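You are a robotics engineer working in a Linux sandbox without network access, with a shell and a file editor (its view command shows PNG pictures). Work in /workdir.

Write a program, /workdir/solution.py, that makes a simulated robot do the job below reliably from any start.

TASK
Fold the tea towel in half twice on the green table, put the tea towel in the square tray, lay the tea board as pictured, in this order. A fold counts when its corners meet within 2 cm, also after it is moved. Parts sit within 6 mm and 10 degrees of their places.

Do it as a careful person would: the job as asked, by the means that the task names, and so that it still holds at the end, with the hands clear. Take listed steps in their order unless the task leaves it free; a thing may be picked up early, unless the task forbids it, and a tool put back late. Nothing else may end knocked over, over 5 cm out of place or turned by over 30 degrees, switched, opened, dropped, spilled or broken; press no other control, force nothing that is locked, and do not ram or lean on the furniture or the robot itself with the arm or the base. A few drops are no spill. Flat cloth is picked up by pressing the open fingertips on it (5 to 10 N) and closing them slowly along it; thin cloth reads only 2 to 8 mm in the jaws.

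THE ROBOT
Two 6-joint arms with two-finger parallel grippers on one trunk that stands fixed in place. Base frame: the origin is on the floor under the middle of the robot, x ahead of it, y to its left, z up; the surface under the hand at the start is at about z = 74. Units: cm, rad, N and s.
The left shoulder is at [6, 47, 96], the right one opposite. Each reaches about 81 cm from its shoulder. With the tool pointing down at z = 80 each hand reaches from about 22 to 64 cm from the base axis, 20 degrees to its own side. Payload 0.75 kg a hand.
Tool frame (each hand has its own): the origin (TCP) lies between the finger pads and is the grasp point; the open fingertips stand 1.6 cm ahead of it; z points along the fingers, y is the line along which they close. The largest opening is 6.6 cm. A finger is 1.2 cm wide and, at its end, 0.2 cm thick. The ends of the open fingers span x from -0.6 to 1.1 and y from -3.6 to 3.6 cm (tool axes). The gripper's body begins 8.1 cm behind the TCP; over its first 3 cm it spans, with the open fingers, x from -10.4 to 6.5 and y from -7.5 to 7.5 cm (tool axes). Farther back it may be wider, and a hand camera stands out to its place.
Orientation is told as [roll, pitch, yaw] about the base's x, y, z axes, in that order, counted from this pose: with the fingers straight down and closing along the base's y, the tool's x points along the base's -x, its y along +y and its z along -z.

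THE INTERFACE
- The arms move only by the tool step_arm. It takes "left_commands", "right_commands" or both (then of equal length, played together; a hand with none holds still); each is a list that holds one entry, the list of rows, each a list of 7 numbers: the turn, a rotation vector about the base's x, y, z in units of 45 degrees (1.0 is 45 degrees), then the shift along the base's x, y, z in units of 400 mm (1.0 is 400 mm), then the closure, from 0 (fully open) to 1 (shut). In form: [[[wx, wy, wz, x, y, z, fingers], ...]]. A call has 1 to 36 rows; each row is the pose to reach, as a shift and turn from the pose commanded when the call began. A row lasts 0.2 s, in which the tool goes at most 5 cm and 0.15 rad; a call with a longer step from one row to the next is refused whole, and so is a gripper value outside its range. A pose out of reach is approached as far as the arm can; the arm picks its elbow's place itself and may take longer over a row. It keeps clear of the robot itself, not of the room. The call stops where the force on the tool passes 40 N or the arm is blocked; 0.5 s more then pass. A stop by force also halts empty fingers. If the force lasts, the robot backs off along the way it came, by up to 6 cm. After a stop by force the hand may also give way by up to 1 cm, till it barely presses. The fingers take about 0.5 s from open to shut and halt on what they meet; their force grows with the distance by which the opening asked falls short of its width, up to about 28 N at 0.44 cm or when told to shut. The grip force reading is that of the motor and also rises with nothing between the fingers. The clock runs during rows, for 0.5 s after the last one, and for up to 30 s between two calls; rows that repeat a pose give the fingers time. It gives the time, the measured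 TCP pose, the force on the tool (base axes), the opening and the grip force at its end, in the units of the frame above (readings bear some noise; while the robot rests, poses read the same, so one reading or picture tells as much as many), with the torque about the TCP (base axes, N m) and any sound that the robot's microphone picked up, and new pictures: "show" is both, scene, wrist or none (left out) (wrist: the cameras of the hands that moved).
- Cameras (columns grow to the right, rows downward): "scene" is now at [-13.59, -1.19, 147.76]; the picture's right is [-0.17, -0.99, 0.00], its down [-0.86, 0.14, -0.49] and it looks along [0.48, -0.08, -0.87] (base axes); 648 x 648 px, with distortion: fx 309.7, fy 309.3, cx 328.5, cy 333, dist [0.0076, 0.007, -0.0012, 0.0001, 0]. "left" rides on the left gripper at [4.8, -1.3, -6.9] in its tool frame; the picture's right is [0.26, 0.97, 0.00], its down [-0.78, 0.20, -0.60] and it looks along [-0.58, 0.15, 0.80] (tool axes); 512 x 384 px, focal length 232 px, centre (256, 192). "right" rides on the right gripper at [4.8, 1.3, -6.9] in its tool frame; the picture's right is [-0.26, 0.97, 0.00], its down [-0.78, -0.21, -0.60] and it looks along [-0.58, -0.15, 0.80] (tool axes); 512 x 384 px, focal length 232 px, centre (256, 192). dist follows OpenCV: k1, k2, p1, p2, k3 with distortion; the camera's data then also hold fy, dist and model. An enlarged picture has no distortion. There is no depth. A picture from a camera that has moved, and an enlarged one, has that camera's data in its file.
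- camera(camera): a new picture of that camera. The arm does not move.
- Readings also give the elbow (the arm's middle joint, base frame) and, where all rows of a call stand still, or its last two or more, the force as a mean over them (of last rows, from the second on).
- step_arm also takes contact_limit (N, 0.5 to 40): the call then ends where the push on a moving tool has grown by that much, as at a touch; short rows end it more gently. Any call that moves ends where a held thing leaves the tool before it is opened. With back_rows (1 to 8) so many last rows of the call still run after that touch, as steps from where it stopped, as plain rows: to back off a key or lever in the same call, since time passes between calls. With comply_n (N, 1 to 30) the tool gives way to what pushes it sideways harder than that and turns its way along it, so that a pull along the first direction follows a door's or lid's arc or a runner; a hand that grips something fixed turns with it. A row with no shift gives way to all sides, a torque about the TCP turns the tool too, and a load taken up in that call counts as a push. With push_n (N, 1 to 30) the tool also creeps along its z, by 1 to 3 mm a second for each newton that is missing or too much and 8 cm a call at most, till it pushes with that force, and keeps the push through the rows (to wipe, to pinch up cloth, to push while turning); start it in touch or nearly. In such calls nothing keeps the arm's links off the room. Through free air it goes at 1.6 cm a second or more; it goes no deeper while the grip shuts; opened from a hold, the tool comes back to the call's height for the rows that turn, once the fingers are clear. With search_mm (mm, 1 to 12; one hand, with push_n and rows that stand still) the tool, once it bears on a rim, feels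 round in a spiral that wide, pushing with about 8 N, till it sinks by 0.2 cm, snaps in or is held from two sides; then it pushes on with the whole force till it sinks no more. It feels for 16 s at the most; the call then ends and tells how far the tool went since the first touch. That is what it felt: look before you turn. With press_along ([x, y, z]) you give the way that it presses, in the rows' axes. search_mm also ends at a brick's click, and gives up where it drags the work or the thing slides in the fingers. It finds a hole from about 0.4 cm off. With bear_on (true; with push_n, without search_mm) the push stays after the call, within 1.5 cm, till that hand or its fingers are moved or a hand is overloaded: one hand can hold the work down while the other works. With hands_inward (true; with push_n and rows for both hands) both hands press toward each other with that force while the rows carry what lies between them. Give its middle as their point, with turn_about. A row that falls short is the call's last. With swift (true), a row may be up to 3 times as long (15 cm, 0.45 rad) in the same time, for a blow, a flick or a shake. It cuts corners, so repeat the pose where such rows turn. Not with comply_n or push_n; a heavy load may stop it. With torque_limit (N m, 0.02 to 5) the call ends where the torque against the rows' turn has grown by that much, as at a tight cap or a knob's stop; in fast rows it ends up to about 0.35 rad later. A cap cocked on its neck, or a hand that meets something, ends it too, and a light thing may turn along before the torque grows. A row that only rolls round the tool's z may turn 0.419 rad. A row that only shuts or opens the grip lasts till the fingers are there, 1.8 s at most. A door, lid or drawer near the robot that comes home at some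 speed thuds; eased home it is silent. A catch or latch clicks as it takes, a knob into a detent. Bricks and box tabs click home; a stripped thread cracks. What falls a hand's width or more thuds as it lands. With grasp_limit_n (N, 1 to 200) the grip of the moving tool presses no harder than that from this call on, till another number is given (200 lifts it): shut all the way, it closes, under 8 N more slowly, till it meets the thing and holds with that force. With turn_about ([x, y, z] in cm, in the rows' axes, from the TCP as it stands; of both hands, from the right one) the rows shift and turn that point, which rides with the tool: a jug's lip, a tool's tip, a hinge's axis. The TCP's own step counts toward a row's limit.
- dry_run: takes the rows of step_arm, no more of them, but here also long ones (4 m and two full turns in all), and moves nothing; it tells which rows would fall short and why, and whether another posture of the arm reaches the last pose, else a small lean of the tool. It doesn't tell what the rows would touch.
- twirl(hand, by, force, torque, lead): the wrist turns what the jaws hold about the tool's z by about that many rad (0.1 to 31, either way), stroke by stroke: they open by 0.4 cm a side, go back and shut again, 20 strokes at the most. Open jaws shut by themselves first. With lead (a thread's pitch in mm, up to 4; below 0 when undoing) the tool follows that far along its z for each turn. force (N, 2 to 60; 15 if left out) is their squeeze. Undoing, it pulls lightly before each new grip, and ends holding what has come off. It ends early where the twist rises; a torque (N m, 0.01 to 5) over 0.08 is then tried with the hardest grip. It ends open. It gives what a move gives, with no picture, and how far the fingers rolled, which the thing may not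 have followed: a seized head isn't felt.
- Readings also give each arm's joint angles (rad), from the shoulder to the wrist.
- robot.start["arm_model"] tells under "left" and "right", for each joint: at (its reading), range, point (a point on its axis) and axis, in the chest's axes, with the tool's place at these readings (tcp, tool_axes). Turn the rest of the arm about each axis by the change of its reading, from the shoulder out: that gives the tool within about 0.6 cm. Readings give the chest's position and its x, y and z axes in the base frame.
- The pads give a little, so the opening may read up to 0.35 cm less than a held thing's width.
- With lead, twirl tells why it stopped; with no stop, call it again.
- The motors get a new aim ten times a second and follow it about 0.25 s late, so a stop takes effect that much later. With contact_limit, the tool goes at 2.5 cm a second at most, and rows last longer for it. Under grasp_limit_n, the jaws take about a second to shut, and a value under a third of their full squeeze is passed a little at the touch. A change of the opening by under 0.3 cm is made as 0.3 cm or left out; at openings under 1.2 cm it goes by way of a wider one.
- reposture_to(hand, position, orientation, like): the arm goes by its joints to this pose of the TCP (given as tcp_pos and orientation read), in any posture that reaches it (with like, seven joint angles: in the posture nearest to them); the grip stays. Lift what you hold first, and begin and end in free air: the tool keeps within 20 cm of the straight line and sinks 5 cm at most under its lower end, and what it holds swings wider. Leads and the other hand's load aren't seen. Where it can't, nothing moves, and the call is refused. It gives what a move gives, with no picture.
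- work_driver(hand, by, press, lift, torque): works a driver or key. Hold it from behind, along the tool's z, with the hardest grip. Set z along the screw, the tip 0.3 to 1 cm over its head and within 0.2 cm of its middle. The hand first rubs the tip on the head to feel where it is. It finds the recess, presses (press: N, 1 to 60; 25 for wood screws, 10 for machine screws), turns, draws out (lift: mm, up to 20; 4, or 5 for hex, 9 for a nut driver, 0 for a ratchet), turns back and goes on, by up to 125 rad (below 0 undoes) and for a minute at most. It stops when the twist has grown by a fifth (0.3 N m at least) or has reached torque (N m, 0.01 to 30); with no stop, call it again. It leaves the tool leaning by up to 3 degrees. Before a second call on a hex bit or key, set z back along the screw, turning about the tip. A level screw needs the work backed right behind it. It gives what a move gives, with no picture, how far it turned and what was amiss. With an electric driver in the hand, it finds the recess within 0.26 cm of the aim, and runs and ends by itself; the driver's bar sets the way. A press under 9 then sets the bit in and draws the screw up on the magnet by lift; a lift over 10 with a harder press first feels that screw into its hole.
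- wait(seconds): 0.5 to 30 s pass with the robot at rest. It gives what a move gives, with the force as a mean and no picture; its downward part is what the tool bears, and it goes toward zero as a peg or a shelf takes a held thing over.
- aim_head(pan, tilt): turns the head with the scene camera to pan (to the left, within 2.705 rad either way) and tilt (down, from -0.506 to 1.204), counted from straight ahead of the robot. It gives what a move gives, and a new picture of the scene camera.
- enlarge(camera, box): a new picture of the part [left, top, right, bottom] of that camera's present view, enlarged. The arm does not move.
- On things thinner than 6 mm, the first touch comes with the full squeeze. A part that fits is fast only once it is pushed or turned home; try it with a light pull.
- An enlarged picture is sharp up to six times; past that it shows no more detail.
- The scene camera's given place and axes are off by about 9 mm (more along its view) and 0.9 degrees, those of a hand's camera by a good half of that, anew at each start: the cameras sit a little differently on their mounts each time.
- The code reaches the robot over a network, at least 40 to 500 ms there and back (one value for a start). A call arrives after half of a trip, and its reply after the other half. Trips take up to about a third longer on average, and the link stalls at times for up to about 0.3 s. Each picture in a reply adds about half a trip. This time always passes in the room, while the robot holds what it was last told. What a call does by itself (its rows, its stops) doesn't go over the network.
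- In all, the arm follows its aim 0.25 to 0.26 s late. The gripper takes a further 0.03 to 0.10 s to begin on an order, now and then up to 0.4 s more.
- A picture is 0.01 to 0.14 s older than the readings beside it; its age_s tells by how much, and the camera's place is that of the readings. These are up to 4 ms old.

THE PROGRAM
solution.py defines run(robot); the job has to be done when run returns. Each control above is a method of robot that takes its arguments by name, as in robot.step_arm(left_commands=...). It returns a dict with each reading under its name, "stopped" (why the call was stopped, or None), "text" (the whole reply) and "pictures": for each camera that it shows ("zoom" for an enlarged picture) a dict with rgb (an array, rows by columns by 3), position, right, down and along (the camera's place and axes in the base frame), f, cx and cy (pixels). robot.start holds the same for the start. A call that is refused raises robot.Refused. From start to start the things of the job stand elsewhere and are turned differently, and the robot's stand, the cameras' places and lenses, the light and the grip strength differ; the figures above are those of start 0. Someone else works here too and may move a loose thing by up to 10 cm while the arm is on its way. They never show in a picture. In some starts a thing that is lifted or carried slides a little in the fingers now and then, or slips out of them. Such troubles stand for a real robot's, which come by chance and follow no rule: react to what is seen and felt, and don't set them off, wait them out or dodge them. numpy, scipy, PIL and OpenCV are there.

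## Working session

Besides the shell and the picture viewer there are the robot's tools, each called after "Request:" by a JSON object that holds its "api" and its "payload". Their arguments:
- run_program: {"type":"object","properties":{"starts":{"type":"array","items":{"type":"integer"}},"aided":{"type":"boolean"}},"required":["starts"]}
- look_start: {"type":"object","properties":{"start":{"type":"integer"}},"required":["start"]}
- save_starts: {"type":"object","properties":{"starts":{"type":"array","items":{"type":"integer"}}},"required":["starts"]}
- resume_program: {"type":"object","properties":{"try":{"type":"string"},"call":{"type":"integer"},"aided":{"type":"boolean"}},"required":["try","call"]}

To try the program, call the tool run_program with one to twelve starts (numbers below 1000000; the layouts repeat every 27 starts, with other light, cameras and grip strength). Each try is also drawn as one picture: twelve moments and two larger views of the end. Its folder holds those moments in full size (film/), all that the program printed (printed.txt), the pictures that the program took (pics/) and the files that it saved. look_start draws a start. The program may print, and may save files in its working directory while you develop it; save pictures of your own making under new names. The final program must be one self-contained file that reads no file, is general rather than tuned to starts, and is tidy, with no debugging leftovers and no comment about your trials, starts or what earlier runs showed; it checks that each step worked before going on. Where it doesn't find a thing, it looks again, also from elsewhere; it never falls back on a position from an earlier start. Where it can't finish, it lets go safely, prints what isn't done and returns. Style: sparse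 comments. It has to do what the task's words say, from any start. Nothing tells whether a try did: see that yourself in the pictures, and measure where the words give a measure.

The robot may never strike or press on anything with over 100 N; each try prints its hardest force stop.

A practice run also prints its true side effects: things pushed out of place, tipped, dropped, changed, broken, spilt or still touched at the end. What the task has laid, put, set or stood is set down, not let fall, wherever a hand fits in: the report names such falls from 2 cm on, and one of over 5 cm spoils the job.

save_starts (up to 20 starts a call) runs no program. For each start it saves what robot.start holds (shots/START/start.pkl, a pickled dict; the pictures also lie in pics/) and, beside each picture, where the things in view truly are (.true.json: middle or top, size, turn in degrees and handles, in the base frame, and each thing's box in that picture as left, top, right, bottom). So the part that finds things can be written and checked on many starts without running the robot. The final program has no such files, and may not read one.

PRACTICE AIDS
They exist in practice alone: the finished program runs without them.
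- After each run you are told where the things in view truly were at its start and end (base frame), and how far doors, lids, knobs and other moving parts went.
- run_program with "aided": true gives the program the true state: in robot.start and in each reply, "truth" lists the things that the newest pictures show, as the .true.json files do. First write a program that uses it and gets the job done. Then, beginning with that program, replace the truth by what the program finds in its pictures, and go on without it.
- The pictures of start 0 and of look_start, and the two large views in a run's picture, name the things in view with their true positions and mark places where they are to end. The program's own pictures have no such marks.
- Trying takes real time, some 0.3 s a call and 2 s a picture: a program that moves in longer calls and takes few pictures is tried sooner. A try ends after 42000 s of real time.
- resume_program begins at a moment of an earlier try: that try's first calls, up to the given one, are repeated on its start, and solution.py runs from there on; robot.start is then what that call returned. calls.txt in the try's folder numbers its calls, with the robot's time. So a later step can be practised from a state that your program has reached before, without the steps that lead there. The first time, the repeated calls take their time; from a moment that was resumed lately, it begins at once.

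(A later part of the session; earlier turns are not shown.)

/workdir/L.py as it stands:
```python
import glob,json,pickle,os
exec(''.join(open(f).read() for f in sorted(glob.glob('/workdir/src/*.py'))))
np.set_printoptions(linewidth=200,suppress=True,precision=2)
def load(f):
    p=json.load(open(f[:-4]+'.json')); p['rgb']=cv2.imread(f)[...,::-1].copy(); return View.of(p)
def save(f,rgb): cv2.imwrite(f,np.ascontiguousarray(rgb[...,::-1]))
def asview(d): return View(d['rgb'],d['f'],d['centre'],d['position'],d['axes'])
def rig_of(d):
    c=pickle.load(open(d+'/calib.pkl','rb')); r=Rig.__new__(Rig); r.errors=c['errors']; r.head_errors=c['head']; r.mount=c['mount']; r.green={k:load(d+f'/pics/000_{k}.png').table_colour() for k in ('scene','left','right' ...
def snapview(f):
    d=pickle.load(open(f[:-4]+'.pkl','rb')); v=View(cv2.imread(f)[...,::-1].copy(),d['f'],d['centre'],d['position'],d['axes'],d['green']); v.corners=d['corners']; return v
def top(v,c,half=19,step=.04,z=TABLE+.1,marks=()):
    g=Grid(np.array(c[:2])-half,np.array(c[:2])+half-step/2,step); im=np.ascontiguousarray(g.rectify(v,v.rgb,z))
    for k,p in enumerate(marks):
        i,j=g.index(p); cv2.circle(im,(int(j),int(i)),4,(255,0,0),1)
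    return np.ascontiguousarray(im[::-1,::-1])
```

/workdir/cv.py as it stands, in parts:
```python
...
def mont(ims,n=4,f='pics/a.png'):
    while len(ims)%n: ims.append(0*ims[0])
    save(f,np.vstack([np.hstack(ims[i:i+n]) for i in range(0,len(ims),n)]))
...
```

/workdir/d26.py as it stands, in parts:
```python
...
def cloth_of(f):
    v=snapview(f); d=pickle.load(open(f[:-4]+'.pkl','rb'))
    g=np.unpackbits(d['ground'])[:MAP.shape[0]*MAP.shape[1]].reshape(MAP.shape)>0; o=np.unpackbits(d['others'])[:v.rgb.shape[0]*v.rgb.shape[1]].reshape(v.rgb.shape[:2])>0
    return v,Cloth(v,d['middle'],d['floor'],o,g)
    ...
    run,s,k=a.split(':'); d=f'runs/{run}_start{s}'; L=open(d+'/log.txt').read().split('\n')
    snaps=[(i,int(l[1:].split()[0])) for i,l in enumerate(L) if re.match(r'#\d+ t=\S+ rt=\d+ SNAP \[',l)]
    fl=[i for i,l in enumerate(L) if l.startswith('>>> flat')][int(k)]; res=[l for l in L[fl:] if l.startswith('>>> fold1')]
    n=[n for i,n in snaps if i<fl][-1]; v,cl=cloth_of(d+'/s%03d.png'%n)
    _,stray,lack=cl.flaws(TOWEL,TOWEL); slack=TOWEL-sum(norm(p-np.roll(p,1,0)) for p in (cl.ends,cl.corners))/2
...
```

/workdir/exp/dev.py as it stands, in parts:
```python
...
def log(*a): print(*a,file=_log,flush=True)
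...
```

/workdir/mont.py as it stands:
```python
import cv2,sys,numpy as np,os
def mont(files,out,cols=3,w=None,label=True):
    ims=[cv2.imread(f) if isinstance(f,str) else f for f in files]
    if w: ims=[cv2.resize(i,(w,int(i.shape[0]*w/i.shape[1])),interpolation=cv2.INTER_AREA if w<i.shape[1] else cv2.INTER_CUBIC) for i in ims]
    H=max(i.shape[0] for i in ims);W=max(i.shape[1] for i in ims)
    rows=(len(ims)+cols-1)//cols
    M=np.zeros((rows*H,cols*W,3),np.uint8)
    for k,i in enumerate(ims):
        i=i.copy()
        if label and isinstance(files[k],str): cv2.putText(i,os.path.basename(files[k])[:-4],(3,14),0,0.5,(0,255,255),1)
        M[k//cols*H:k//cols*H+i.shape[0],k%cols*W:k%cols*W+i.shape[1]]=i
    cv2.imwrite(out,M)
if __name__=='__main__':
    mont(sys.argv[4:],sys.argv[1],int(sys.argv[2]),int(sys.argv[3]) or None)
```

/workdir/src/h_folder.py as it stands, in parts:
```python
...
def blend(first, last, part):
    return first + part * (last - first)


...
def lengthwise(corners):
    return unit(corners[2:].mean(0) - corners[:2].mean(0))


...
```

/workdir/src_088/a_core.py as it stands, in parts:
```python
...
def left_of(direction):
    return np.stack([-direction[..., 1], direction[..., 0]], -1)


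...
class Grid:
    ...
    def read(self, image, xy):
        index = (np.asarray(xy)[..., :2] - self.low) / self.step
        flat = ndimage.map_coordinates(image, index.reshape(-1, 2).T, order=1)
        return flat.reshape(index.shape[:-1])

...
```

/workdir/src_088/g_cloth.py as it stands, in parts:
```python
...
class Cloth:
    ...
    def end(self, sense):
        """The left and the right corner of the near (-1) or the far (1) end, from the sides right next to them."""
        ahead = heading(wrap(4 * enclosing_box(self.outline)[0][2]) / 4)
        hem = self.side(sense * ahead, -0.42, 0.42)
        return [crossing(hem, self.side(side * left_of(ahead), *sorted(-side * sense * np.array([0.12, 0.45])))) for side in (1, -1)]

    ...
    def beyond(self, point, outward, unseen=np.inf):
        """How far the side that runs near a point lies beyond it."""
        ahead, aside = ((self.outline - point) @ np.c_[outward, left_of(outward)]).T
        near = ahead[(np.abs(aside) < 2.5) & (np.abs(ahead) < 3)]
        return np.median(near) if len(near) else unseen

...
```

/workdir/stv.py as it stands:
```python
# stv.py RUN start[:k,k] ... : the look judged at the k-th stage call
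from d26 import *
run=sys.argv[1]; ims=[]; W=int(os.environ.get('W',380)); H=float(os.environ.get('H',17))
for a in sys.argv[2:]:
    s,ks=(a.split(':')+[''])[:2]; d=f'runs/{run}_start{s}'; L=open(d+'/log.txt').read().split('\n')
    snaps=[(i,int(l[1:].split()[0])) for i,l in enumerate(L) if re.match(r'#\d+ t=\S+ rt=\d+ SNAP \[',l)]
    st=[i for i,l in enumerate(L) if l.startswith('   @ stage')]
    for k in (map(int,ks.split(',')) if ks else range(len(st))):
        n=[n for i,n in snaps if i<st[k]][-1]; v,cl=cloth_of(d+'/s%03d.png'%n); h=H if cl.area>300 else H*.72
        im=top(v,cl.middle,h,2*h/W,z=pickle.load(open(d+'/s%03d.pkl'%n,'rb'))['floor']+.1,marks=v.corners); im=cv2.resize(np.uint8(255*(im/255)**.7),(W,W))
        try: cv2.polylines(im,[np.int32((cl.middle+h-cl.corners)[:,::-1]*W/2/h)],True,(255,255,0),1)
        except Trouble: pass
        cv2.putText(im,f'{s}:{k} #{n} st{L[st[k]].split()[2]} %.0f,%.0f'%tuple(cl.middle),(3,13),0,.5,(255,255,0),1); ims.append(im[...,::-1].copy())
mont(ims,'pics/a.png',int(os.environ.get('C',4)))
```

```bash
cd /workdir && cat tl.py | head -20; ls runs/088_start109 | grep -v "^s[0-9]*\.p\|^st" | tr '\n' ' '
```

```text
import sys,glob,cv2,numpy as np,os
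from mont import mont
run=sys.argv[1]; tags=sys.argv[2].split(','); ims=[]
for s in sys.argv[3:]:
    d=f'runs/{run}_start{s}'; fs=sorted(glob.glob(d+'/s[0-9]*.png'),key=lambda f:int(os.path.basename(f)[1:].split('_')[0].split('.')[0]))
    for t in tags:
        nxt=t.endswith('+'); t0=t.rstrip('+'); k=[i for i,f in enumerate(fs) if f.endswith('_'+t0+'.png')]
        if not k or k[-1]+nxt>=len(fs): ims.append(np.zeros((10,10,3),np.uint8)+0); ims[-1]=cv2.resize(ims[-1],(W,W)); continue
        im=cv2.imread(fs[k[-1]+nxt]); W=int(os.environ.get('W',330))
        if t0[-1] in 'LR': im=np.uint8(255*(im[::-1,::-1]/255)**.5)
        im=cv2.resize(im,(W,W*im.shape[0]//im.shape[1]),interpolation=cv2.INTER_AREA); cv2.putText(im,s+' '+t,(5,16),0,.55,(0,255,255),2); ims.append(im)
mont(ims,'pics/a.png',int(os.environ.get('C',len(tags))))
calib.pkl calls.txt film film.png log.txt pics printed.txt s197_rise.pkl s197_rise.png s198_riseL.pkl s198_riseL.png s199_riseR.pkl s199_riseR.png s210_in.pkl s210_in.png s211_inL.pkl s211_inL.png s212_inR.pkl s212_inR.png s214_took.pkl s214_took.png s215_tookL.pkl s215_tookL.png s220_took.pkl s220_took.png s221_tookL.pkl s221_tookL.png s226_took.pkl s226_took.png s227_tookL.pkl s227_tookL.png s231_land.pkl s231_land.png solution.py w0026_observe.jpg w0026_observe.pkl w0032_in_hand.jpg w0032_in_hand.pkl w0042_observe.jpg w0042_observe.pkl w0049_in_hand.jpg w0049_in_hand.pkl w0059_observe.jpg w0059_observe.pkl w0067_in_hand.jpg w0067_in_hand.pkl w0077_observe.jpg w0077_observe.pkl w0083_in_hand.jpg w0083_in_hand.pkl 
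```

```bash
cd /workdir && cat > d30.py <<'E'
import re,glob,numpy as np
def P(l): return {n:np.array([float(a),float(b),float(c)]) for n,a,b,c in re.findall(r'([ATUB])\((\S+?),(\S+?),z(\S+?)\)',l)}
for d in sorted(glob.glob('runs/08[0-9]_start*')):
    try: L=open(d+'/log.txt').read().split('\n')
    except: continue
    cur=None
    for i,l in enumerate(L):
        if l.startswith('   @ stage 1'): st=P(l)
        if l.startswith('   @ rise'): cur=dict(rise=P(l),took=[],top=float(L[i-1].split('top')[1].split()[0])-74)
        if cur is None: continue
        if l.startswith('   @ in'): cur['in']=[float(v) for v in l.split('[')[1].split(']')[0].split()]
        if l.startswith('   @ took'): cur['took'].append((float(l.split()[3]),float(l.split()[4]),[float(v) for v in l.split('[')[1].split(']')[0].split()],P(l)))
        if l.startswith('>>> fold2'):
            r=cur['rise']; t=cur['took']; s=f'{d[5:]:14s} arch {cur["top"]:.1f} '
            if t:
                s+='depth in %.1f/%.1f took %.1f jaws %.2f | '%((r['A'][1]+r['B'][1])/2-cur['in'][1]-1.4,(r['T'][1]+r['U'][1])/2-cur['in'][1]-1.4,(r['A'][1]+r['B'][1])/2-t[0][2][1],t[0][0])
            if len(t)==3:
                e=t[2][3]; s+='jaws %.2f %.2f far dy %.1f A run (%.1f,%.1f) '%(t[2][0],t[2][1],e['B'][1]-st['B'][1],*(e['A']-t[1][3]['A'])[:2])
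                f=P(l)
                if f: s+='(A+T-U-B)/2 %s'%np.round((f['A']+f['T']-f['U']-f['B'])[:2]/2,1)
            print(s,l[10:21]); cur=None
E
python d30.py
```

```text
080_start100   arch 1.8 depth in 1.9/2.3 took 3.4 jaws 3.87 | jaws 0.21 0.27 far dy 0.4 A run (0.0,0.0) (A+T-U-B)/2 [-0.  -1.4] stage 2 1.6
080_start101   arch 2.2 depth in 0.6/2.3 took 2.1 jaws 3.70 | jaws 0.21 0.25 far dy 0.2 A run (0.0,0.1) (A+T-U-B)/2 [-0.  -1.8] stage 2 3.8
080_start105   arch 1.5 depth in 0.3/2.5 took 1.8 jaws 3.93 |  stage 0 1.4
080_start106   arch 2.1 depth in 1.9/2.2 took 3.5 jaws 3.84 | jaws 0.25 0.25 far dy 0.4 A run (-0.1,0.1) (A+T-U-B)/2 [ 0.2 -1.2] stage 2 1.6
080_start107   arch 1.8 depth in 1.9/2.4 took 3.5 jaws 3.83 | jaws 0.23 0.26 far dy -0.2 A run (-0.1,0.1) (A+T-U-B)/2 [ 0.2 -0.6] stage 2 1.4
080_start81    arch 1.6 depth in 1.8/2.2 took 3.1 jaws 3.86 | jaws 0.46 0.24 far dy 0.1 A run (0.0,0.2) (A+T-U-B)/2 [ 0.4 -0.8] stage 2 1.3
080_start82    arch 2.0 depth in 2.2/2.5 took 3.6 jaws 3.77 | jaws 0.28 0.23 far dy 0.1 A run (0.0,0.0) (A+T-U-B)/2 [-0.2  0. ] stage 2 1.0
080_start84    arch 1.6 depth in 1.7/2.4 took 3.2 jaws 3.86 | jaws 0.28 0.25 far dy -0.1 A run (0.0,0.1) (A+T-U-B)/2 [-0.2 -0.7] stage 2 1.3
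080_start86    arch 1.5 depth in 1.9/2.2 took 3.4 jaws 3.74 | jaws 0.25 0.25 far dy 0.2 A run (0.0,0.1) (A+T-U-B)/2 [ 0.8 -1.2] stage 2 1.6
080_start99    arch 1.6 depth in 2.5/2.7 took 3.9 jaws 3.87 | jaws 0.25 0.23 far dy 0.4 A run (0.0,0.0) (A+T-U-B)/2 [ 0.6 -1. ] stage 2 1.3
083_start54    arch 1.3 depth in 2.1/2.0 took 3.5 jaws 3.87 | jaws 0.29 0.29 far dy -0.3 A run (0.0,0.0) (A+T-U-B)/2 [-0.5  0.2] stage 2 1.3
083_start54    arch 1.9 depth in 2.1/2.2 took 3.6 jaws 3.78 | jaws 0.24 0.22 far dy 0.0 A run (-0.1,0.1) (A+T-U-B)/2 [-0.8  0.3] stage 2 1.1
083_start55    arch 2.0 depth in 0.9/1.9 took 2.3 jaws 3.91 |  stage 1 1.6
083_start55    arch 2.3 depth in 1.1/2.0 took 2.5 jaws 3.89 |  stage 1 1.6
083_start55    arch 2.9 depth in 1.3/2.1 took 2.8 jaws 3.89 |  stage 0 1.3
083_start59    arch 2.8 depth in 1.5/2.2 took 3.1 jaws 3.83 | jaws 0.19 0.42 far dy 0.7 A run (0.1,0.1) (A+T-U-B)/2 [-0.3 -1.6] stage 0 1.9
083_start61    arch 1.4 depth in 2.1/2.4 took 3.5 jaws 3.81 | jaws 0.22 0.24 far dy 0.0 A run (-0.1,0.1) (A+T-U-B)/2 [-1.2  0.9] stage 2 1.9
083_start71    arch 2.1 depth in 1.6/2.3 took 3.0 jaws 3.85 |  stage 1 0.9
083_start71    arch 2.5 depth in 1.9/2.3 took 3.3 jaws 3.70 |  stage 1 0.9
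083_start71    arch 2.7 depth in 2.1/2.2 took 3.6 jaws 3.87 | jaws 0.23 0.23 far dy 0.2 A run (-0.1,0.1) (A+T-U-B)/2 [-0.4 -0.8] stage 2 2.8
083_start72    arch 1.6 depth in 2.9/1.9 took 4.3 jaws 3.78 |  stage 1 1.9
083_start72    arch 2.0 depth in 2.4/1.4 took 3.9 jaws 3.84 |  stage 1 2.1
083_start72    arch 1.7 depth in 2.5/1.4 took 4.1 jaws 3.81 |  stage 1 2.3
083_start72    arch 2.0 depth in 2.6/1.6 took 4.2 jaws 3.87 | jaws 0.19 0.32 far dy 0.9 A run (-0.1,0.2) (A+T-U-B)/2 [-1.  -5.1] stage 0 8.9
083_start73    arch 2.2 depth in 2.2/2.2 took 3.6 jaws 3.90 | jaws 0.23 0.65 far dy -0.4 A run (0.0,0.0) (A+T-U-B)/2 [-0.5  0.7] stage 0 2.0
083_start74    arch 1.7 depth in 2.1/2.5 took 3.5 jaws 3.89 | jaws 0.20 0.22 far dy 0.8 A run (0.0,0.1) (A+T-U-B)/2 [-4.1 -6.6] stage 2 15.
083_start74    arch 2.3 depth in 0.8/1.6 took 2.4 jaws 3.88 | jaws 0.48 0.34 far dy -0.3 A run (-0.1,0.2) (A+T-U-B)/2 [-0.4  1.2] stage 0 1.9
083_start76    arch 2.5 depth in 1.4/2.4 took 2.8 jaws 3.88 |  stage 1 1.2
083_start76    arch 2.3 depth in 1.9/2.6 took 3.3 jaws 3.88 |  stage 1 0.7
083_start76    arch 3.0 depth in 2.0/2.4 took 3.4 jaws 3.89 |  stage 0 0.5
084_start76    arch 2.5 depth in 1.9/2.9 took 3.4 jaws 3.88 |  stage 1 1.7
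084_start76    arch 3.0 depth in 2.2/3.1 took 3.6 jaws 3.86 |  stage 0 1.3
085_start55    arch 2.2 depth in 1.4/2.2 took 3.0 jaws 3.89 |  stage 0 1.3
086_start76    arch 2.3 depth in 1.0/2.0 took 0.9 jaws 0.25 | jaws 0.23 0.44 far dy -0.2 A run (0.0,-0.2) (A+T-U-B)/2 [ 0.2 -0.6] stage 2 1.7
087_start55    arch 2.0 depth in 0.9/1.6 took 1.2 jaws 0.24 | jaws 0.31 0.44 far dy 0.3 A run (0.3,-0.2) (A+T-U-B)/2 [-0.6 -0.8] stage 2 1.7
088_start108   arch 1.7 depth in 2.2/2.2 took 2.2 jaws 0.39 | jaws 0.23 0.27 far dy 0.2 A run (-0.1,-0.9) (A+T-U-B)/2 [-0.4  0.4] stage 2 1.1
088_start109   arch 1.9 depth in 2.3/2.3 took 2.5 jaws 0.38 | jaws 0.25 0.34 far dy 2.7 A run (-3.0,-3.0) (A+T-U-B)/2 [ 2.1 -4. ] stage 0 5.0
088_start110   arch 1.6 depth in 1.8/1.9 took 1.9 jaws 0.34 | jaws 0.28 0.22 far dy 0.6 A run (-0.4,-0.8) (A+T-U-B)/2 [ 0.  -0.5] stage 2 1.5
088_start111   arch 1.7 depth in 1.9/2.4 took 2.0 jaws 0.27 | jaws 0.27 0.41 far dy 0.1 A run (-0.3,-0.8) (A+T-U-B)/2 [-0.5  0.8] stage 2 1.2
088_start112   arch 2.1 depth in 1.8/1.8 took 1.8 jaws 0.36 | jaws 0.27 0.25 far dy 0.4 A run (-1.1,-0.8) (A+T-U-B)/2 [ 0. -0.] stage 2 0.9
088_start115   arch 2.0 depth in 2.1/2.3 took 2.2 jaws 0.53 | jaws 0.85 0.26 far dy 8.2 A run (-4.4,-2.5) (A+T-U-B)/2 [-16.2 -14. ] stage 0 24.
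088_start116   arch 1.5 depth in 2.2/2.3 took 2.7 jaws 0.30 | jaws 0.24 0.24 far dy 0.4 A run (-0.6,-1.0) (A+T-U-B)/2 [-0.6  0.2] stage 2 1.1
088_start117   arch 1.8 depth in 2.0/2.6 took 2.1 jaws 0.29 | jaws 0.23 0.39 far dy 0.2 A run (-0.5,-0.6) (A+T-U-B)/2 [-1.   0.2] stage 2 1.8
088_start118   arch 2.1 depth in 2.1/2.4 took 1.8 jaws 0.90 |  stage 1 0.6
088_start118   arch 2.2 depth in 1.9/2.0 took 2.3 jaws 0.27 | jaws 0.27 0.23 far dy 0.8 A run (-2.3,-1.7) (A+T-U-B)/2 [ 0.  -0.4] stage 2 1.2
```

```bash
cd /workdir && cat > d31.py <<'E'
from d26 import *
import glob
ims=[]; W=300
def P(l): return {n:np.array([float(a),float(b)]) for n,a,b,c in re.findall(r'([ATUB])\((\S+?),(\S+?),z(\S+?)\)',l)}
for d in sorted(glob.glob('runs/08[678]_start*')):
    L=open(d+'/log.txt').read().split('\n')
    snaps=[(i,int(l[1:].split()[0])) for i,l in enumerate(L) if re.match(r'#\d+ t=\S+ rt=\d+ SNAP \[',l)]
    for i,l in enumerate(L):
        if l.startswith('   @ stage 1'): st=P(l); n0=[n for j,n in snaps if j<i][-1]
        if l.startswith('   @ took'): tk=P(l)
        if l.startswith('   @ aim left'):
            n=[n for j,n in snaps if j<i][-1]; v0,c0=cloth_of(d+'/s%03d.png'%n0); v,c=cloth_of(d+'/s%03d.png'%n)
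            co=np.array([*c0.end(-1),*c0.end(1)[::-1]]); ah=lengthwise(co); res=[x for x in L[i:] if x.startswith('>>> fold2')][0]; f=P(res)
            e=c.end(1); mv=(tk['B']+tk['U']-st['B']-st['U'])/2
            print(d[5:],'true move',mv.round(1),'end(1) move L',(e[0]-co[3]).round(2),'R',(e[1]-co[2]).round(2),'aside %.2f far %.2f near %.2f'%(c.beyond(blend(co[3],co[0],.15),left_of(ah)),c.beyond(co[2:].mean(0),ah),c.beyond(co[:2].mean(0),-ah)),'res',np.round((f['A']+f['T']-f['U']-f['B'])/2,1))
            h=19; im=top(v,c0.middle,h,2*h/W,marks=v.corners); im=cv2.resize(np.uint8(255*(im/255)**.7),(W,W))
            cv2.polylines(im,[np.int32((c0.middle+h-c.outline)[:,::-1]*W/2/h)],True,(255,255,0),1); cv2.putText(im,d[14:],(3,13),0,.5,(255,255,0),1); ims.append(im[...,::-1].copy())
mont(ims,'pics/a.png',5)
E
python d31.py
```

```text
086_start76 true move [-0.1 -0.2] end(1) move L [-0.05 -0.3 ] R [-0.06 -9.3 ] aside 0.01 far 0.03 near -0.60 res [ 0.2 -0.6]
087_start55 true move [-0.4  0.2] end(1) move L [-0.51  3.5 ] R [-0.03  0.28] aside 1.60 far -0.32 near -0.24 res [-0.6 -0.8]
088_start108 true move [-0.   0.1] end(1) move L [-0.08  0.24] R [0.28 0.14] aside 0.13 far 0.23 near -0.42 res [-0.4  0.4]
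088_start109 true move [-2.8  2.7] end(1) move L [-2.53  2.77] R [-0.05  2.75] aside 1.85 far -1.06 near -0.28 res [ 2.1 -4. ]
088_start110 true move [-0.5  0.4] end(1) move L [-0.37  0.29] R [-0.13 -6.53] aside 0.33 far -0.23 near -0.57 res [ 0.  -0.5]
088_start111 true move [-0.4 -0. ] end(1) move L [-0.12 -0.12] R [-0.63 -6.91] aside -0.04 far -0.27 near -0.31 res [-0.5  0.8]
088_start112 true move [-0.6  0.6] end(1) move L [ 0.09 11.12] R [-1.35 -7.48] aside 0.39 far -0.87 near -0.54 res [ 0. -0.]
088_start116 true move [-0.3  0.5] end(1) move L [-0.2  0.4] R [0.21 0.39] aside 0.25 far 0.10 near -0.44 res [-0.6  0.2]
088_start117 true move [0.3 0.1] end(1) move L [ 0.37 -0.12] R [0.32 0.12] aside 0.04 far 0.37 near -0.98 res [-1.   0.2]
088_start118 true move [-0.6  0.7] end(1) move L [-0.43  0.73] R [0.16 0.73] aside 0.56 far -0.25 near -0.30 res [ 0.  -0.4]
```

View /workdir/pics/a.png

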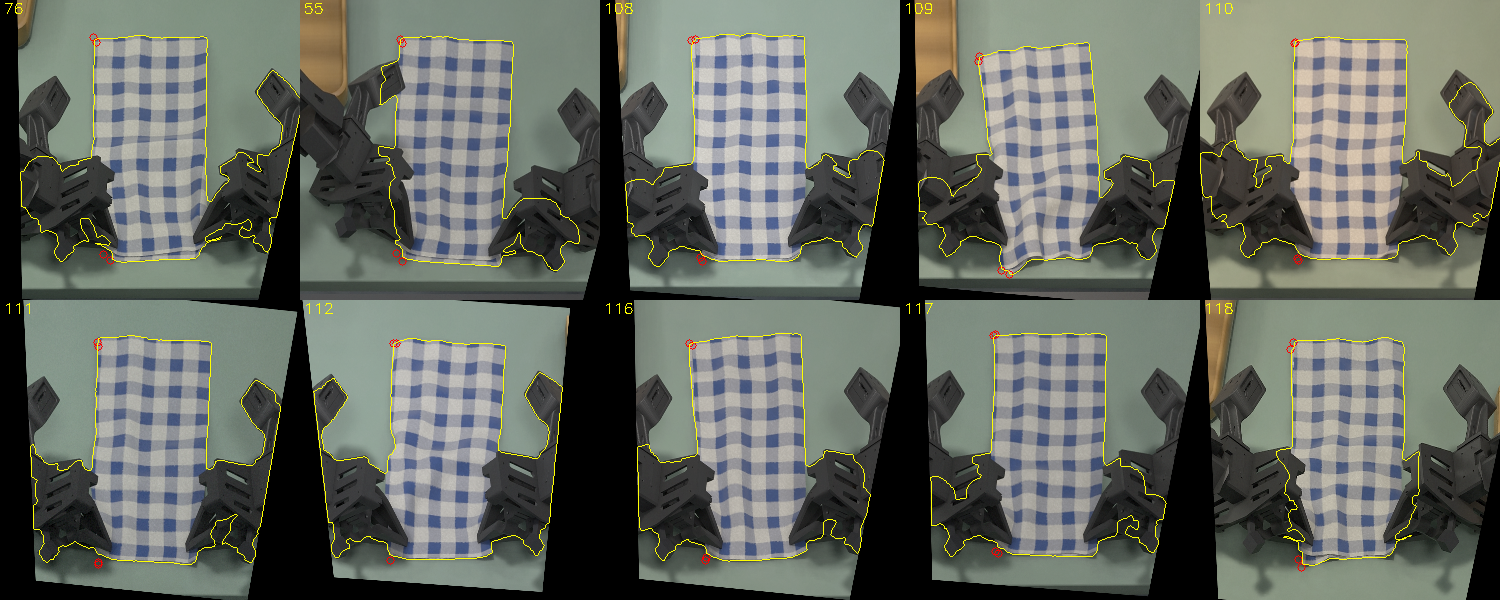

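```bash
cd /workdir && grep -E "slide|halving|>>>|turning|zone" runs/088_start113/log.txt | cut -c1-260; W=300 C=5 python stv.py 088 113 109:0,1 112:0,1
```

```text
zone [ 43.2 -14.8] [ 40.45 -10.3 ] [ 41.57 -10.3 ]
   slide [('left', array([33.48, -0.02]), np.float64(0.38), array([-3.09,  0.44])), ('right', array([54.01, -2.94]), np.float64(0.63), array([ 3.09, -0.44]))]
   slide [('right', array([ 54.9 , -26.47]), np.float64(0.0), array([ 3.02, -0.23]))]
>>> flat after 4 t 267.8
   slide [('left', array([53.17, -4.65]), np.float64(0.84), array([1.36, 1.41])), ('right', array([ 36.27, -22.23]), np.float64(0.0), array([-1.36, -1.41]))]
   halving right 6.223664753083306 (array([ 43.45, -11.8 ,  -0.5 ]), 'right', 0.15, 0.2)
>>> fold1 stage 1 1.0 T-A [0.8 0.6] U-B [0.2 0.1]
   turning inf [[33.9, 0.7], [27.4, -11.6], [52.5, -25.2], [59.7, -13.2]] None
   turning 1.7 [[26.2, -3.2], [26.2, -17.4], [54.7, -17.4], [54.7, -3.2]] [('l', 0.73, 0.75, 0.75, np.float64(-1.57), np.float64(-1.61), [0.0, 0.0, 0.0, 0.0]), ('r', 0.73, 0.75, 0.75, np.float64(1.57), np.float64(1.61), [0.0, 0.0, 0.0, 0.0])]
   slide [('left', array([33.18, -8.55]), np.float64(0.38), array([-3.5 , -3.26])), ('right', array([ 50.28, -13.84]), np.float64(0.0), array([-3.04,  5.49]))]
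>>> fold2 stage 0 1.1 T-A [0.4 1. ] U-B [0.2 0.3]
   slide [('left', array([33.92, -5.79]), np.float64(0.21), array([-2.57, -0.31])), ('right', array([55.19, -3.2 ]), np.float64(0.63), array([2.57, 0.31]))]
   slide [('left', array([31.7 , -5.18]), np.float64(0.21), array([-0.54,  2.43])), ('right', array([ 37.01, -28.97]), np.float64(-0.38), array([ 0.54, -2.43]))]
   slide [('right', array([ 56.91, -27.54]), np.float64(0.0), array([ 0.05, -2.56]))]
   slide [('right', array([ 34.2 , -28.45]), np.float64(-0.38), array([-3.3 ,  0.08]))]
>>> flat after 5 t 490.0
   slide [('left', array([51.48, -5.08]), np.float64(0.84), array([0.98, 1.12])), ('right', array([ 32.01, -27.35]), np.float64(0.0), array([-0.98, -1.12]))]
   halving right 6.6285747727907545 (array([ 43.45, -11.8 ,  -0.5 ]), 'right', 0.15, 0.2)
>>> fold1 stage 1 1.2 T-A [1.  0.7] U-B [ 0.2 -0.5]
   turning inf [[34.0, 0.8], [27.5, -11.6], [52.3, -25.5], [59.8, -13.8]] None
   turning 1.7 [[26.2, -3.2], [26.2, -17.4], [54.7, -17.4], [54.7, -3.2]] [('l', 0.73, 0.75, 0.75, np.float64(-1.57), np.float64(-1.61), [0.0, 0.0, 0.0, 0.0]), ('r', 0.73, 0.75, 0.75, np.float64(1.57), np.float64(1.61), [0.0, 0.0, 0.0, 0.0])]
   slide [('left', array([33.18, -8.66]), np.float64(0.38), array([-3.53, -3.28])), ('right', array([ 50.42, -14.  ]), np.float64(0.21), array([-3.13,  5.88]))]
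>>> fold2 stage 0 1.2 T-A [0.5 1.1] U-B [ 0.3 -0.4]
>>> enough
```

View /workdir/pics/a.png

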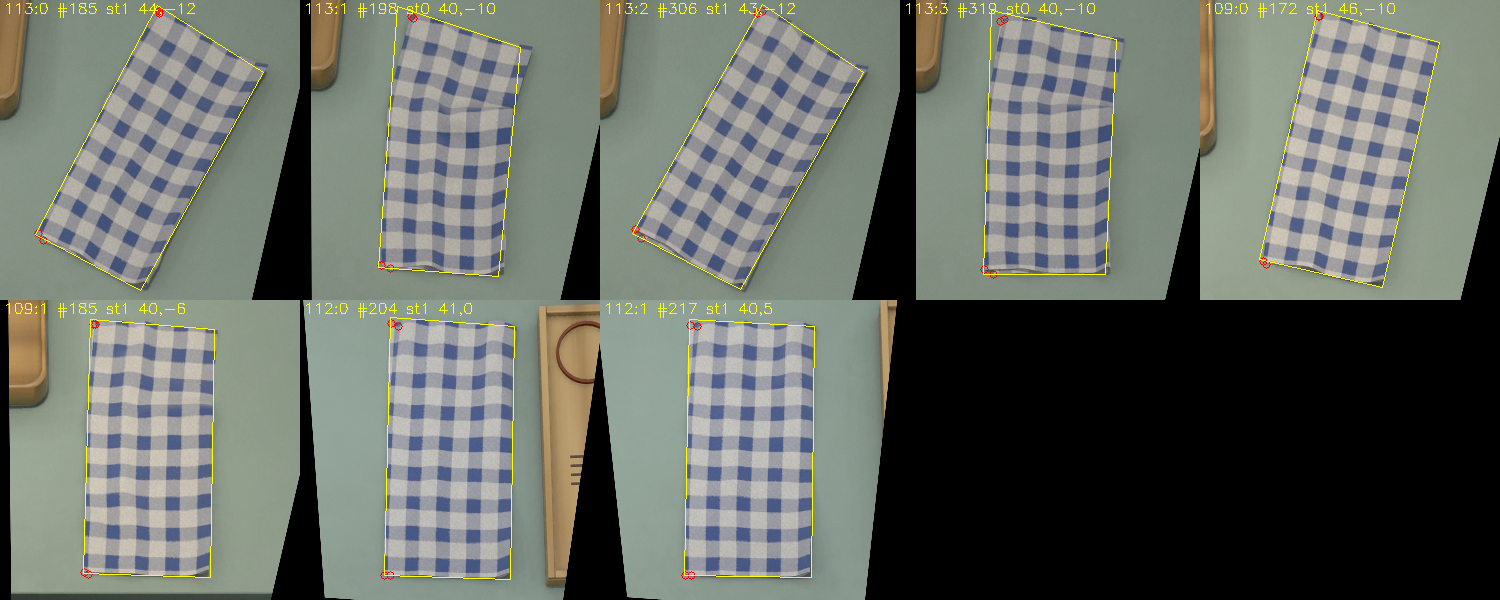

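```bash
cd /workdir && tail -32 runs/088_start119/log.txt | cut -c1-260; python - <<'E'
import cv2,glob
fs=sorted(glob.glob('/workdir/runs/088_start119/film/*')); print(fs[-3:])
E
```

```text
   area 0.95
#333-333 t=626.2 rt=4458 lies_flat  1.36 -> False
#333-333 t=626.2 rt=4458 smooth  {frozenset({0, 3}): np.float64(3.0549339528143626), frozense -> False
   slide [('left', array([51.19, -2.56]), np.float64(0.63), array([0., 0.])), ('right', array([ 44.85, -23.66]), np.float64(0.0), array([-1.23, -4.1 ]))]
#333-340 t=641.6 rt=4523 rub  1 -> True
#345 t=642.7 rt=4535 SNAP [[42.5, -26.7, 0.4], [67.0, -15.1, 0.1], [55.1, 9.6, 0.1], [30.8, -4.4, 0.1]] top 75.3
STATE st346 call 346 t 646.4
   area 0.93
#346-346 t=646.4 rt=4537 lies_flat  1.36 -> False
   slide [('right', array([ 64.9 , -14.13]), np.float64(0.63), array([ 1.08, -2.29]))]
#346-353 t=661.2 rt=4576 smooth  {frozenset({0, 3}): np.float64(3.0549339528143626), frozense -> True
#358 t=662.3 rt=4587 SNAP [[42.3, -27.0, 0.3], [67.9, -17.0, 0.1], [56.9, 8.7, 0.1], [31.4, -3.8, 0.1]] top 75.5
STATE st359 call 359 t 665.8
   area 0.96
#359-359 t=665.8 rt=4589 lies_flat  1.71 -> True
>>> flat after 14 t 665.8
   slide [('left', array([34.27, -4.82]), np.float64(0.21), array([-1.18,  0.42])), ('right', array([ 65.02, -15.64]), np.float64(0.63), array([ 1.18, -0.42]))]
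#371 t=681.9 rt=4646 SNAP [[42.6, -27.1, 0.5], [68.5, -17.3, 0.1], [56.9, 8.4, 0.1], [31.2, -3.7, 0.1]] top 75.6
STATE st372 call 372 t 685.4
   area 0.99
#359-372 t=685.4 rt=4649 iron  (0,2) 0.90 0.40 -> 
   slide [('left', array([55.8 ,  5.61]), np.float64(0.63), array([0.62, 1.72])), ('right', array([ 44.78, -25.13]), np.float64(0.0), array([-0.62, -1.72]))]
#384 t=700.6 rt=4706 SNAP [[42.8, -27.7, 0.7], [67.9, -16.6, 0.1], [57.2, 9.3, 0.1], [32.5, -3.8, 0.1]] top 75.7
STATE st385 call 385 t 704.2
   area 0.93
#372-385 t=704.2 rt=4709 iron  (3,1) -1.00 1.00 -> 
   before [26.0, 27.5, 28.0, 28.0, 37.6, 39.7]
   halving right 5.25857003993592 (array([43.15, -4.6 ,  0.  ]), 'right', 0.15, 0.6)
#390 t=725.1 pinch True [('left', array([46.28,  1.19]), -66, 22, 'tip-aim', array([-0.35,  0.1 ,  0.25]), 0.33), ('right', array([ 54.93, -20.68]), -66, 0, 'tip-aim', array([-0.32, -0.23,  0.24]), 0.45)]
#385-396 t=743.9 rt=5155 fold_once  -> None
LAYERS [2, 3, 0, 1]
>>> enough
['/workdir/runs/088_start119/film/09_513s.png', '/workdir/runs/088_start119/film/10_671s.png', '/workdir/runs/088_start119/film/11_745s.png']
```

View /workdir/runs/088_start119/film.png

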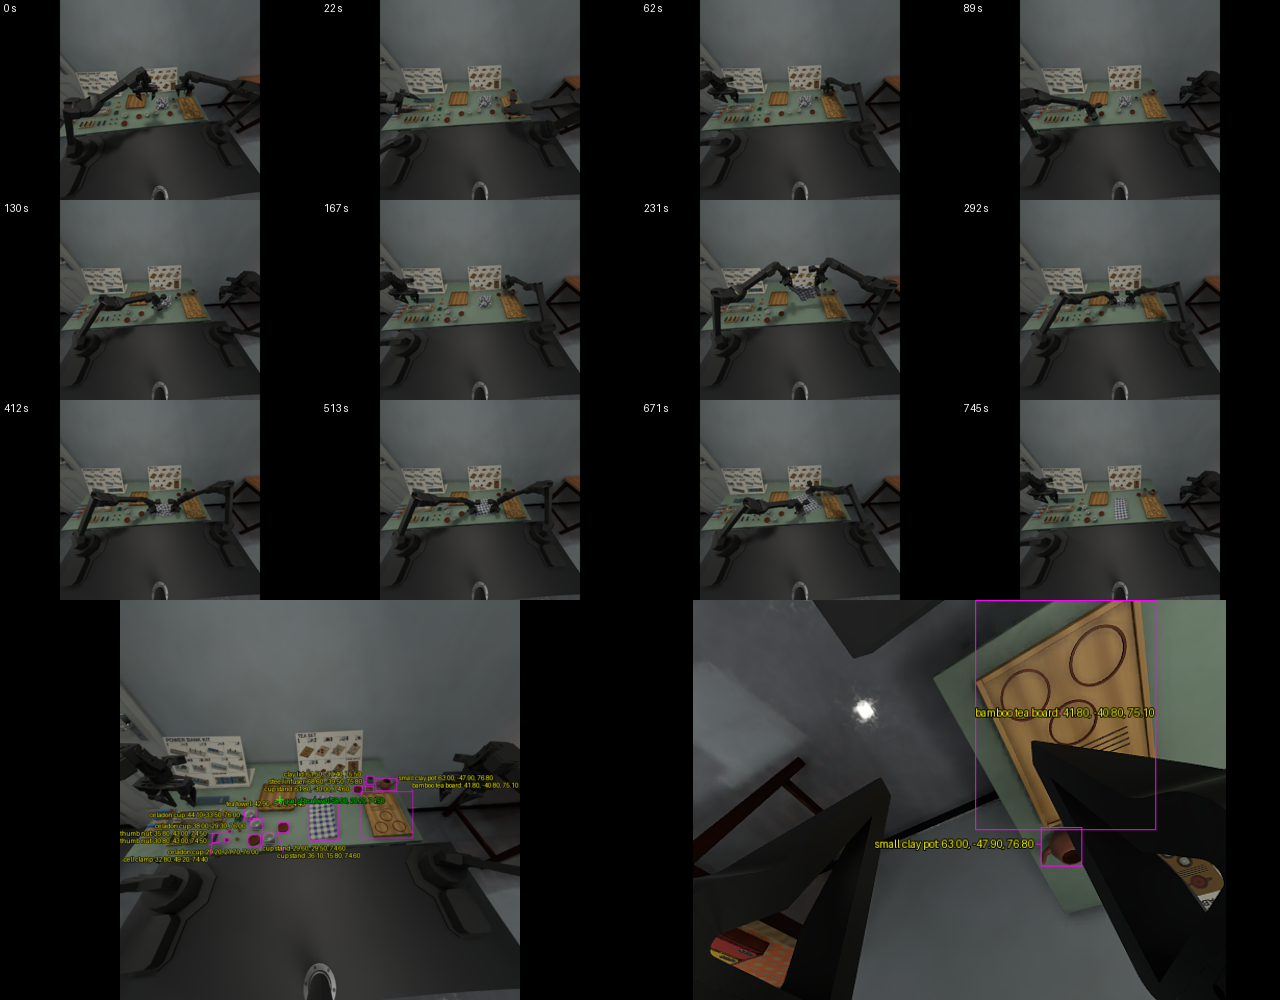

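```bash
cd /workdir && cat fake.py | head -40; sed -n 1,188p src/d_scene.py
```

```text
from L import *
from plans import things
import time,os
KN={'cup stand':STAND,'celadon cup':CUP,'small clay pot':POT,'steel infuser':INFUSER,'clay lid':LID}
def fake_scene(s):
    T=things(s); S=Scene.__new__(Scene); S.loose=[]; S.laid=[]; S.clutter=np.full(MAP.shape,TABLE)
    for t in T:
        n=t['name']; c=t.get('centre',t.get('top')); pl=np.array([c[0],c[1],np.radians(t.get('yaw',0))])
        if n in KN: S.loose.append(Thing(KN[n],at(c,TABLE),pl[2] if 'pot' in n else 0.))
        elif n=="basket": S.tray=pl+eval(os.environ.get("TRAY","[0,0,0]"))
        elif 'tea board' in n: S.board=pl
        elif n=='green table': S.ground=within(pl,np.array(t['size'])+[0,2.5],MAP.xy); tab=c
        elif 'towel' in n:
            S.towel=fill_hull(np.zeros(MAP.shape,np.uint8),np.stack(MAP.index(np.array(t['corners']+t['own_corners'])),-1)[:,::-1])>0
    S.clutter[(MAP.xy[...,0]>tab[0]+14)&(MAP.xy[...,1]>tab[1]-44)&(MAP.xy[...,1]<tab[1]-2)]=TABLE+30
    S.clutter[(MAP.xy[...,1]>tab[1]+23)]=TABLE+2
    return S
def goals(b):
    G=[Thing(STAND,at(on_board(b,r),DECK)) for r in STAND_RINGS]; G.sort(key=lambda g:g.foot[1])
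    G+=[Thing(CUP,g.foot+.8*UP) for g in G]; p=at(on_board(b,POT_RING),DECK)
    return G+[Thing(POT,p,b[2]),Thing(INFUSER,p+2.25*UP),Thing(LID,p+5.3*UP)]
if __name__=='__main__':
  for s in range(27):
    t0=time.time(); S=fake_scene(s); S.towel[:]=False; P=Porter(None,S); out=[]
    for g in goals(S.board):
        c=[t for t in S.loose if t.kind is g.kind]
        if not c: out.append('MISSING'); continue
        t=min(c,key=lambda t:norm(t.foot-g.foot)); o=''
        for k in range(4):
            stop,pl=P.next_leg(t,g) or (None,None)
            if stop is None: o+='FAIL'; break
            r=carry_route(S,t,stop,pl); o+=f"{pl.hand[0]}{np.degrees(pl.lean):.0f}"; t.foot,t.yaw=stop.foot,stop.yaw
            if stop is g: break
        S.loose.remove(t); S.laid.append(t); out.append(g.kind.name[-3:]+':'+o)
    print(s,' '.join(out),round(time.time()-t0),flush=True)


# ---------------------------------------------------------------- what stands where

TRAY_SIZE = np.array([21.5, 21.5])
TRAY_FLOOR, TRAY_RIM, BOARD_RIM = TABLE + 0.5, TABLE + 3.0, TABLE + 2.2
SQUARE = np.array([[1.0, 1.0], [-1.0, 1.0], [-1.0, -1.0], [1.0, -1.0]]) / 2
FOLDING_SIZE = np.array([36.0, 33.0])
MAP = Grid(*WORK_AREA, 0.4)
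OWN_BODY = 82.3 * (MAP.xy[..., 0] < 18.3)


def within(place, size, xy):
    return np.all(np.abs((xy[..., :2] - place[:2]) @ rz(place[2])[:2, :2]) <= size / 2, -1)


def enclosing_box(points):
    """Place (x, y, yaw) and size of the least rectangle round some points, with its shorter side first."""
    centre, size, degrees = cv2.minAreaRect(np.float32(points))
    return np.append(centre, np.radians(degrees + 90 * (size[0] > size[1]))), np.sort(size)


def wooden_box(view, size):
    grid = Grid(*WORK_AREA, 0.15)
    wood = grown(shrunk(grid.rectify(view, view.tones["wood"], TABLE + 1.3) > 0.5, 1), 1)
    broad = grown(shrunk(ndimage.binary_fill_holes(grown(wood, 3)), 17), 22)
    for part in (wood & broad, wood):
        labels, _ = ndimage.label(grown(part, 3))
        for label in np.flatnonzero(np.bincount(labels[part]) * grid.step ** 2 > 100):
            place, sides = enclosing_box(grid.outline(part & (labels == label)))
            if np.all((sides > size - 1.5) & (sides < size + 3.5)):
                return place
    return None


def edge_colours(view, board):
    """The colours of a band along the board's edge."""
    xy = Grid(-BOARD_SIZE / 2 - 0.4, BOARD_SIZE / 2 + 0.4, 0.2).xy
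    band = xy[~within(np.zeros(3), BOARD_SIZE - 2.6, xy)]
    return sample(view.levels, view.project(at(on_board(board, band), BOARD_RIM))[None])[0]


def towel_patch(view, grid, others, ground, z):
    """The cells that the towel covers: its checks, and the white between them."""
    cloth, blue, navy, lit = (ground & (grid.rectify(view, view.tones[tone] * ~others, z) > 0.5)
                              for tone in ("cloth", "blue", "navy", "lit"))
    checked = np.min([grid.ring_mean(mask, 0, 4.5) for mask in (navy, blue & ~navy & lit, cloth & ~blue)], 0)
    if checked.max() < 0.07:
        return np.zeros(grid.shape, bool)
    speck = 0.25 / grid.step
    near = grid.distance_to(grown(shrunk(blue, speck), speck)) < 2.2
    labels, _ = ndimage.label(near & shrunk(grown(cloth, speck), speck))
    totals = np.bincount(labels[checked > checked.max() / 2])
    return ndimage.binary_fill_holes(labels == 1 + np.argmax(totals[1:]))


class Scene:
    """The board, the tray, the tea things, the towel and whatever else is in the way, as last seen."""

    def __init__(self, rig, board, view):
        self.rig, self.board, self.tray = rig, board, None
        self.board_box, self.board_edge = wooden_box(view, BOARD_SIZE), edge_colours(view, board)
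        self.loose, self.laid = [], []
        self.study(view)

    def survey(self):
        self.rig.park()
        self.study(self.rig.calibrated("scene", self.rig.raw_panorama()))

    def study(self, view):
        self.view = view
        self.follow_board(view)
        tray = wooden_box(view, TRAY_SIZE)
        self.tray = self.tray if tray is None else tray
        if self.tray is None:
            raise Trouble("the tray is not in sight")
        self.loose = []
        known = self.spot(view, *WORK_AREA)
        self.ground = self.table_top(view)
        self.towel = towel_patch(view, MAP, known, self.ground, TABLE + 0.3)
        for place, size, top in ((self.board, BOARD_SIZE, BOARD_RIM), (self.tray, TRAY_SIZE, TRAY_RIM)):
            box = on_board(place, SQUARE * (size + 0.6))
            known |= fill_hull(np.zeros(known.shape, np.uint8), view.project(np.r_[at(box, TABLE), at(box, top)])) > 0
        self.map_clutter(view, known)

    def follow_board(self, view):
        """Move the board and what is laid on it to where its edge looks as it did at first."""
        def misfit(board):
            return np.minimum(norm(edge_colours(view, board) - self.board_edge), 0.4).mean()

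        board, box = self.board, wooden_box(view, BOARD_SIZE)
        if box is not None and self.board_box is not None:
            turned = wrap(2 * (box[2] - self.board_box[2])) / 2
            moved = np.append(on_board(np.append(box[:2], turned), board[:2] - self.board_box[:2]), board[2] + turned)
            board = min(board, moved, key=misfit)
        for size in 0.3 * 0.6 ** np.arange(6):
            board = min((board + size * np.array(step) for step in product((0, -1, 1), (0, -1, 1), (0, -0.07, 0.07))), key=misfit)
        if norm((board - self.board) * [1, 1, 12]) > 0.07:
            motion = np.append(board[:2], board[2] - self.board[2])
            for thing in self.laid:
                thing.foot, thing.yaw = on_board(motion, thing.foot - at(self.board, 0.0)), thing.yaw + motion[2]
            self.board, self.board_box = board, box

    def missing(self, kind):
        return kind.count - sum(thing.kind is kind for thing in self.loose + self.laid)

    def pixels_of_things(self, view):
        pixels = np.zeros(view.rgb.shape[:2], bool)
        for thing in self.laid + self.loose:
            pixels |= silhouette(view, thing) > 0
        return pixels

    def spot(self, view, low, high):
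        """Add the things that a view shows and that are not known yet; gives the pixels of all known ones."""
        known = self.pixels_of_things(view)
        found = [thing for kind in KINDS if self.missing(kind) for thing in find(view, kind, low, high, TABLE)]
        for thing in found:
            thing.proof -= 0.15 * (thing.kind is LID)
        for thing in sorted(found, key=lambda thing: -thing.proof):
            pixels = silhouette(view, thing) > 0
            if thing.proof > 0.6 and self.missing(thing.kind) and known[pixels].mean() < 0.5:
                rim = thing.kind.to_rim
                raised = at(view.on_plane(view.project(thing.foot + rim), DECK + rim[2]), DECK)
                if within(self.board, BOARD_SIZE, raised):
                    thing.foot = raised
                self.loose.append(thing)
                known |= pixels
        return grown(known, 3)

    def table_top(self, view):
        green = shrunk(MAP.rectify(view, view.tones["green"] * view.tones["lit"], TABLE) > 0.5, 2)
        labels, _ = ndimage.label(green)
        green &= np.bincount(labels[green], minlength=labels.max() + 1)[labels] > 300
        top = np.argwhere(grown(green, 2) | within(self.board, BOARD_SIZE, MAP.xy))[:, ::-1]
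        return fill_hull(np.zeros(MAP.shape, np.uint8), top) > 0

    def front_edge(self, y):
        column = MAP.index([0, y])[1]
        return MAP.xy[np.argmax(self.ground[:, column]), column, 0]

    def map_clutter(self, view, known):
        """The heights of unknown things, as far as their silhouettes allow."""
        strange = np.float32(grown(shrunk((view.tones["green"] == 0) & ~known, 2), 2))
        column = shrunk(self.ground, 3) & (MAP.rectify(view, view.tones["seen"], TABLE) > 0.5)
        rise = np.zeros(MAP.shape)
        for height in np.arange(0.3, 16):
            column &= MAP.rectify(view, 1 - strange, TABLE + height) < 0.5
            rise += column
        self.clutter = TABLE + np.where(grown(self.towel, 2), 0, np.where(rise > 15, 30, np.minimum(rise, 8)))

    def floor(self, xy):
        if within(self.board, BOARD_SIZE, xy):
            return DECK
        return TRAY_FLOOR if within(self.tray, TRAY_SIZE, xy) else TABLE

    def heights(self, without=(), towel=4.0):
        heights = TABLE + self.towel * np.minimum(0.5 + MAP.distance_to(~self.towel), towel)
        heights = np.max([heights, self.clutter, OWN_BODY], 0)
        for place, size, rim, floor in ((self.board, BOARD_SIZE, BOARD_RIM, DECK),
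                                        (self.tray, TRAY_SIZE, TRAY_RIM, TRAY_FLOOR)):
            level = np.where(within(place, size - 1.8, MAP.xy), floor, rim)
            heights = np.maximum(heights, level * within(place, size, MAP.xy))
        for thing in self.loose + self.laid:
            if thing not in without:
                heights = np.maximum(heights, np.maximum(body_heights(thing), limb_heights(thing)))
        return heights

    def folding_place(self):
        """The middle of the patch of table that suits both hands best and needs the least clearing."""
        window = tuple(int(side / MAP.step) | 1 for side in FOLDING_SIZE[::-1])
        blocked = (self.heights(self.loose, towel=0) > TABLE) | ~self.ground
        cost = 300 * (1 - cv2.blur(np.float32(~blocked), window, borderType=cv2.BORDER_CONSTANT))
        cost += 0.2 * np.abs(MAP.xy[..., 0] - 44) + 0.1 * np.abs(MAP.xy[..., 1])
        for thing in self.loose:
            cost += 0.5 * within(at(thing.foot, 0.0), FOLDING_SIZE + 2 * thing.kind.span, MAP.xy)
        return MAP.peak(-cv2.GaussianBlur(cost, (0, 0), 1.5))


def body_heights(thing):
    radii, heights = np.array(thing.kind.outline[::-1]).T
    widest = np.argmax(radii) + 1
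    distance = norm(MAP.xy - thing.foot[:2])
    return (thing.foot[2] + np.interp(distance, radii[:widest], heights[:widest])) * (distance < radii.max())


def limb_heights(thing):
    limbs = thing.kind is POT and within(np.append(thing.foot[:2], thing.yaw), np.array([13.0, 1.2]), MAP.xy)
    return (thing.foot[2] + 5.3) * limbs * np.ones(MAP.shape)
```

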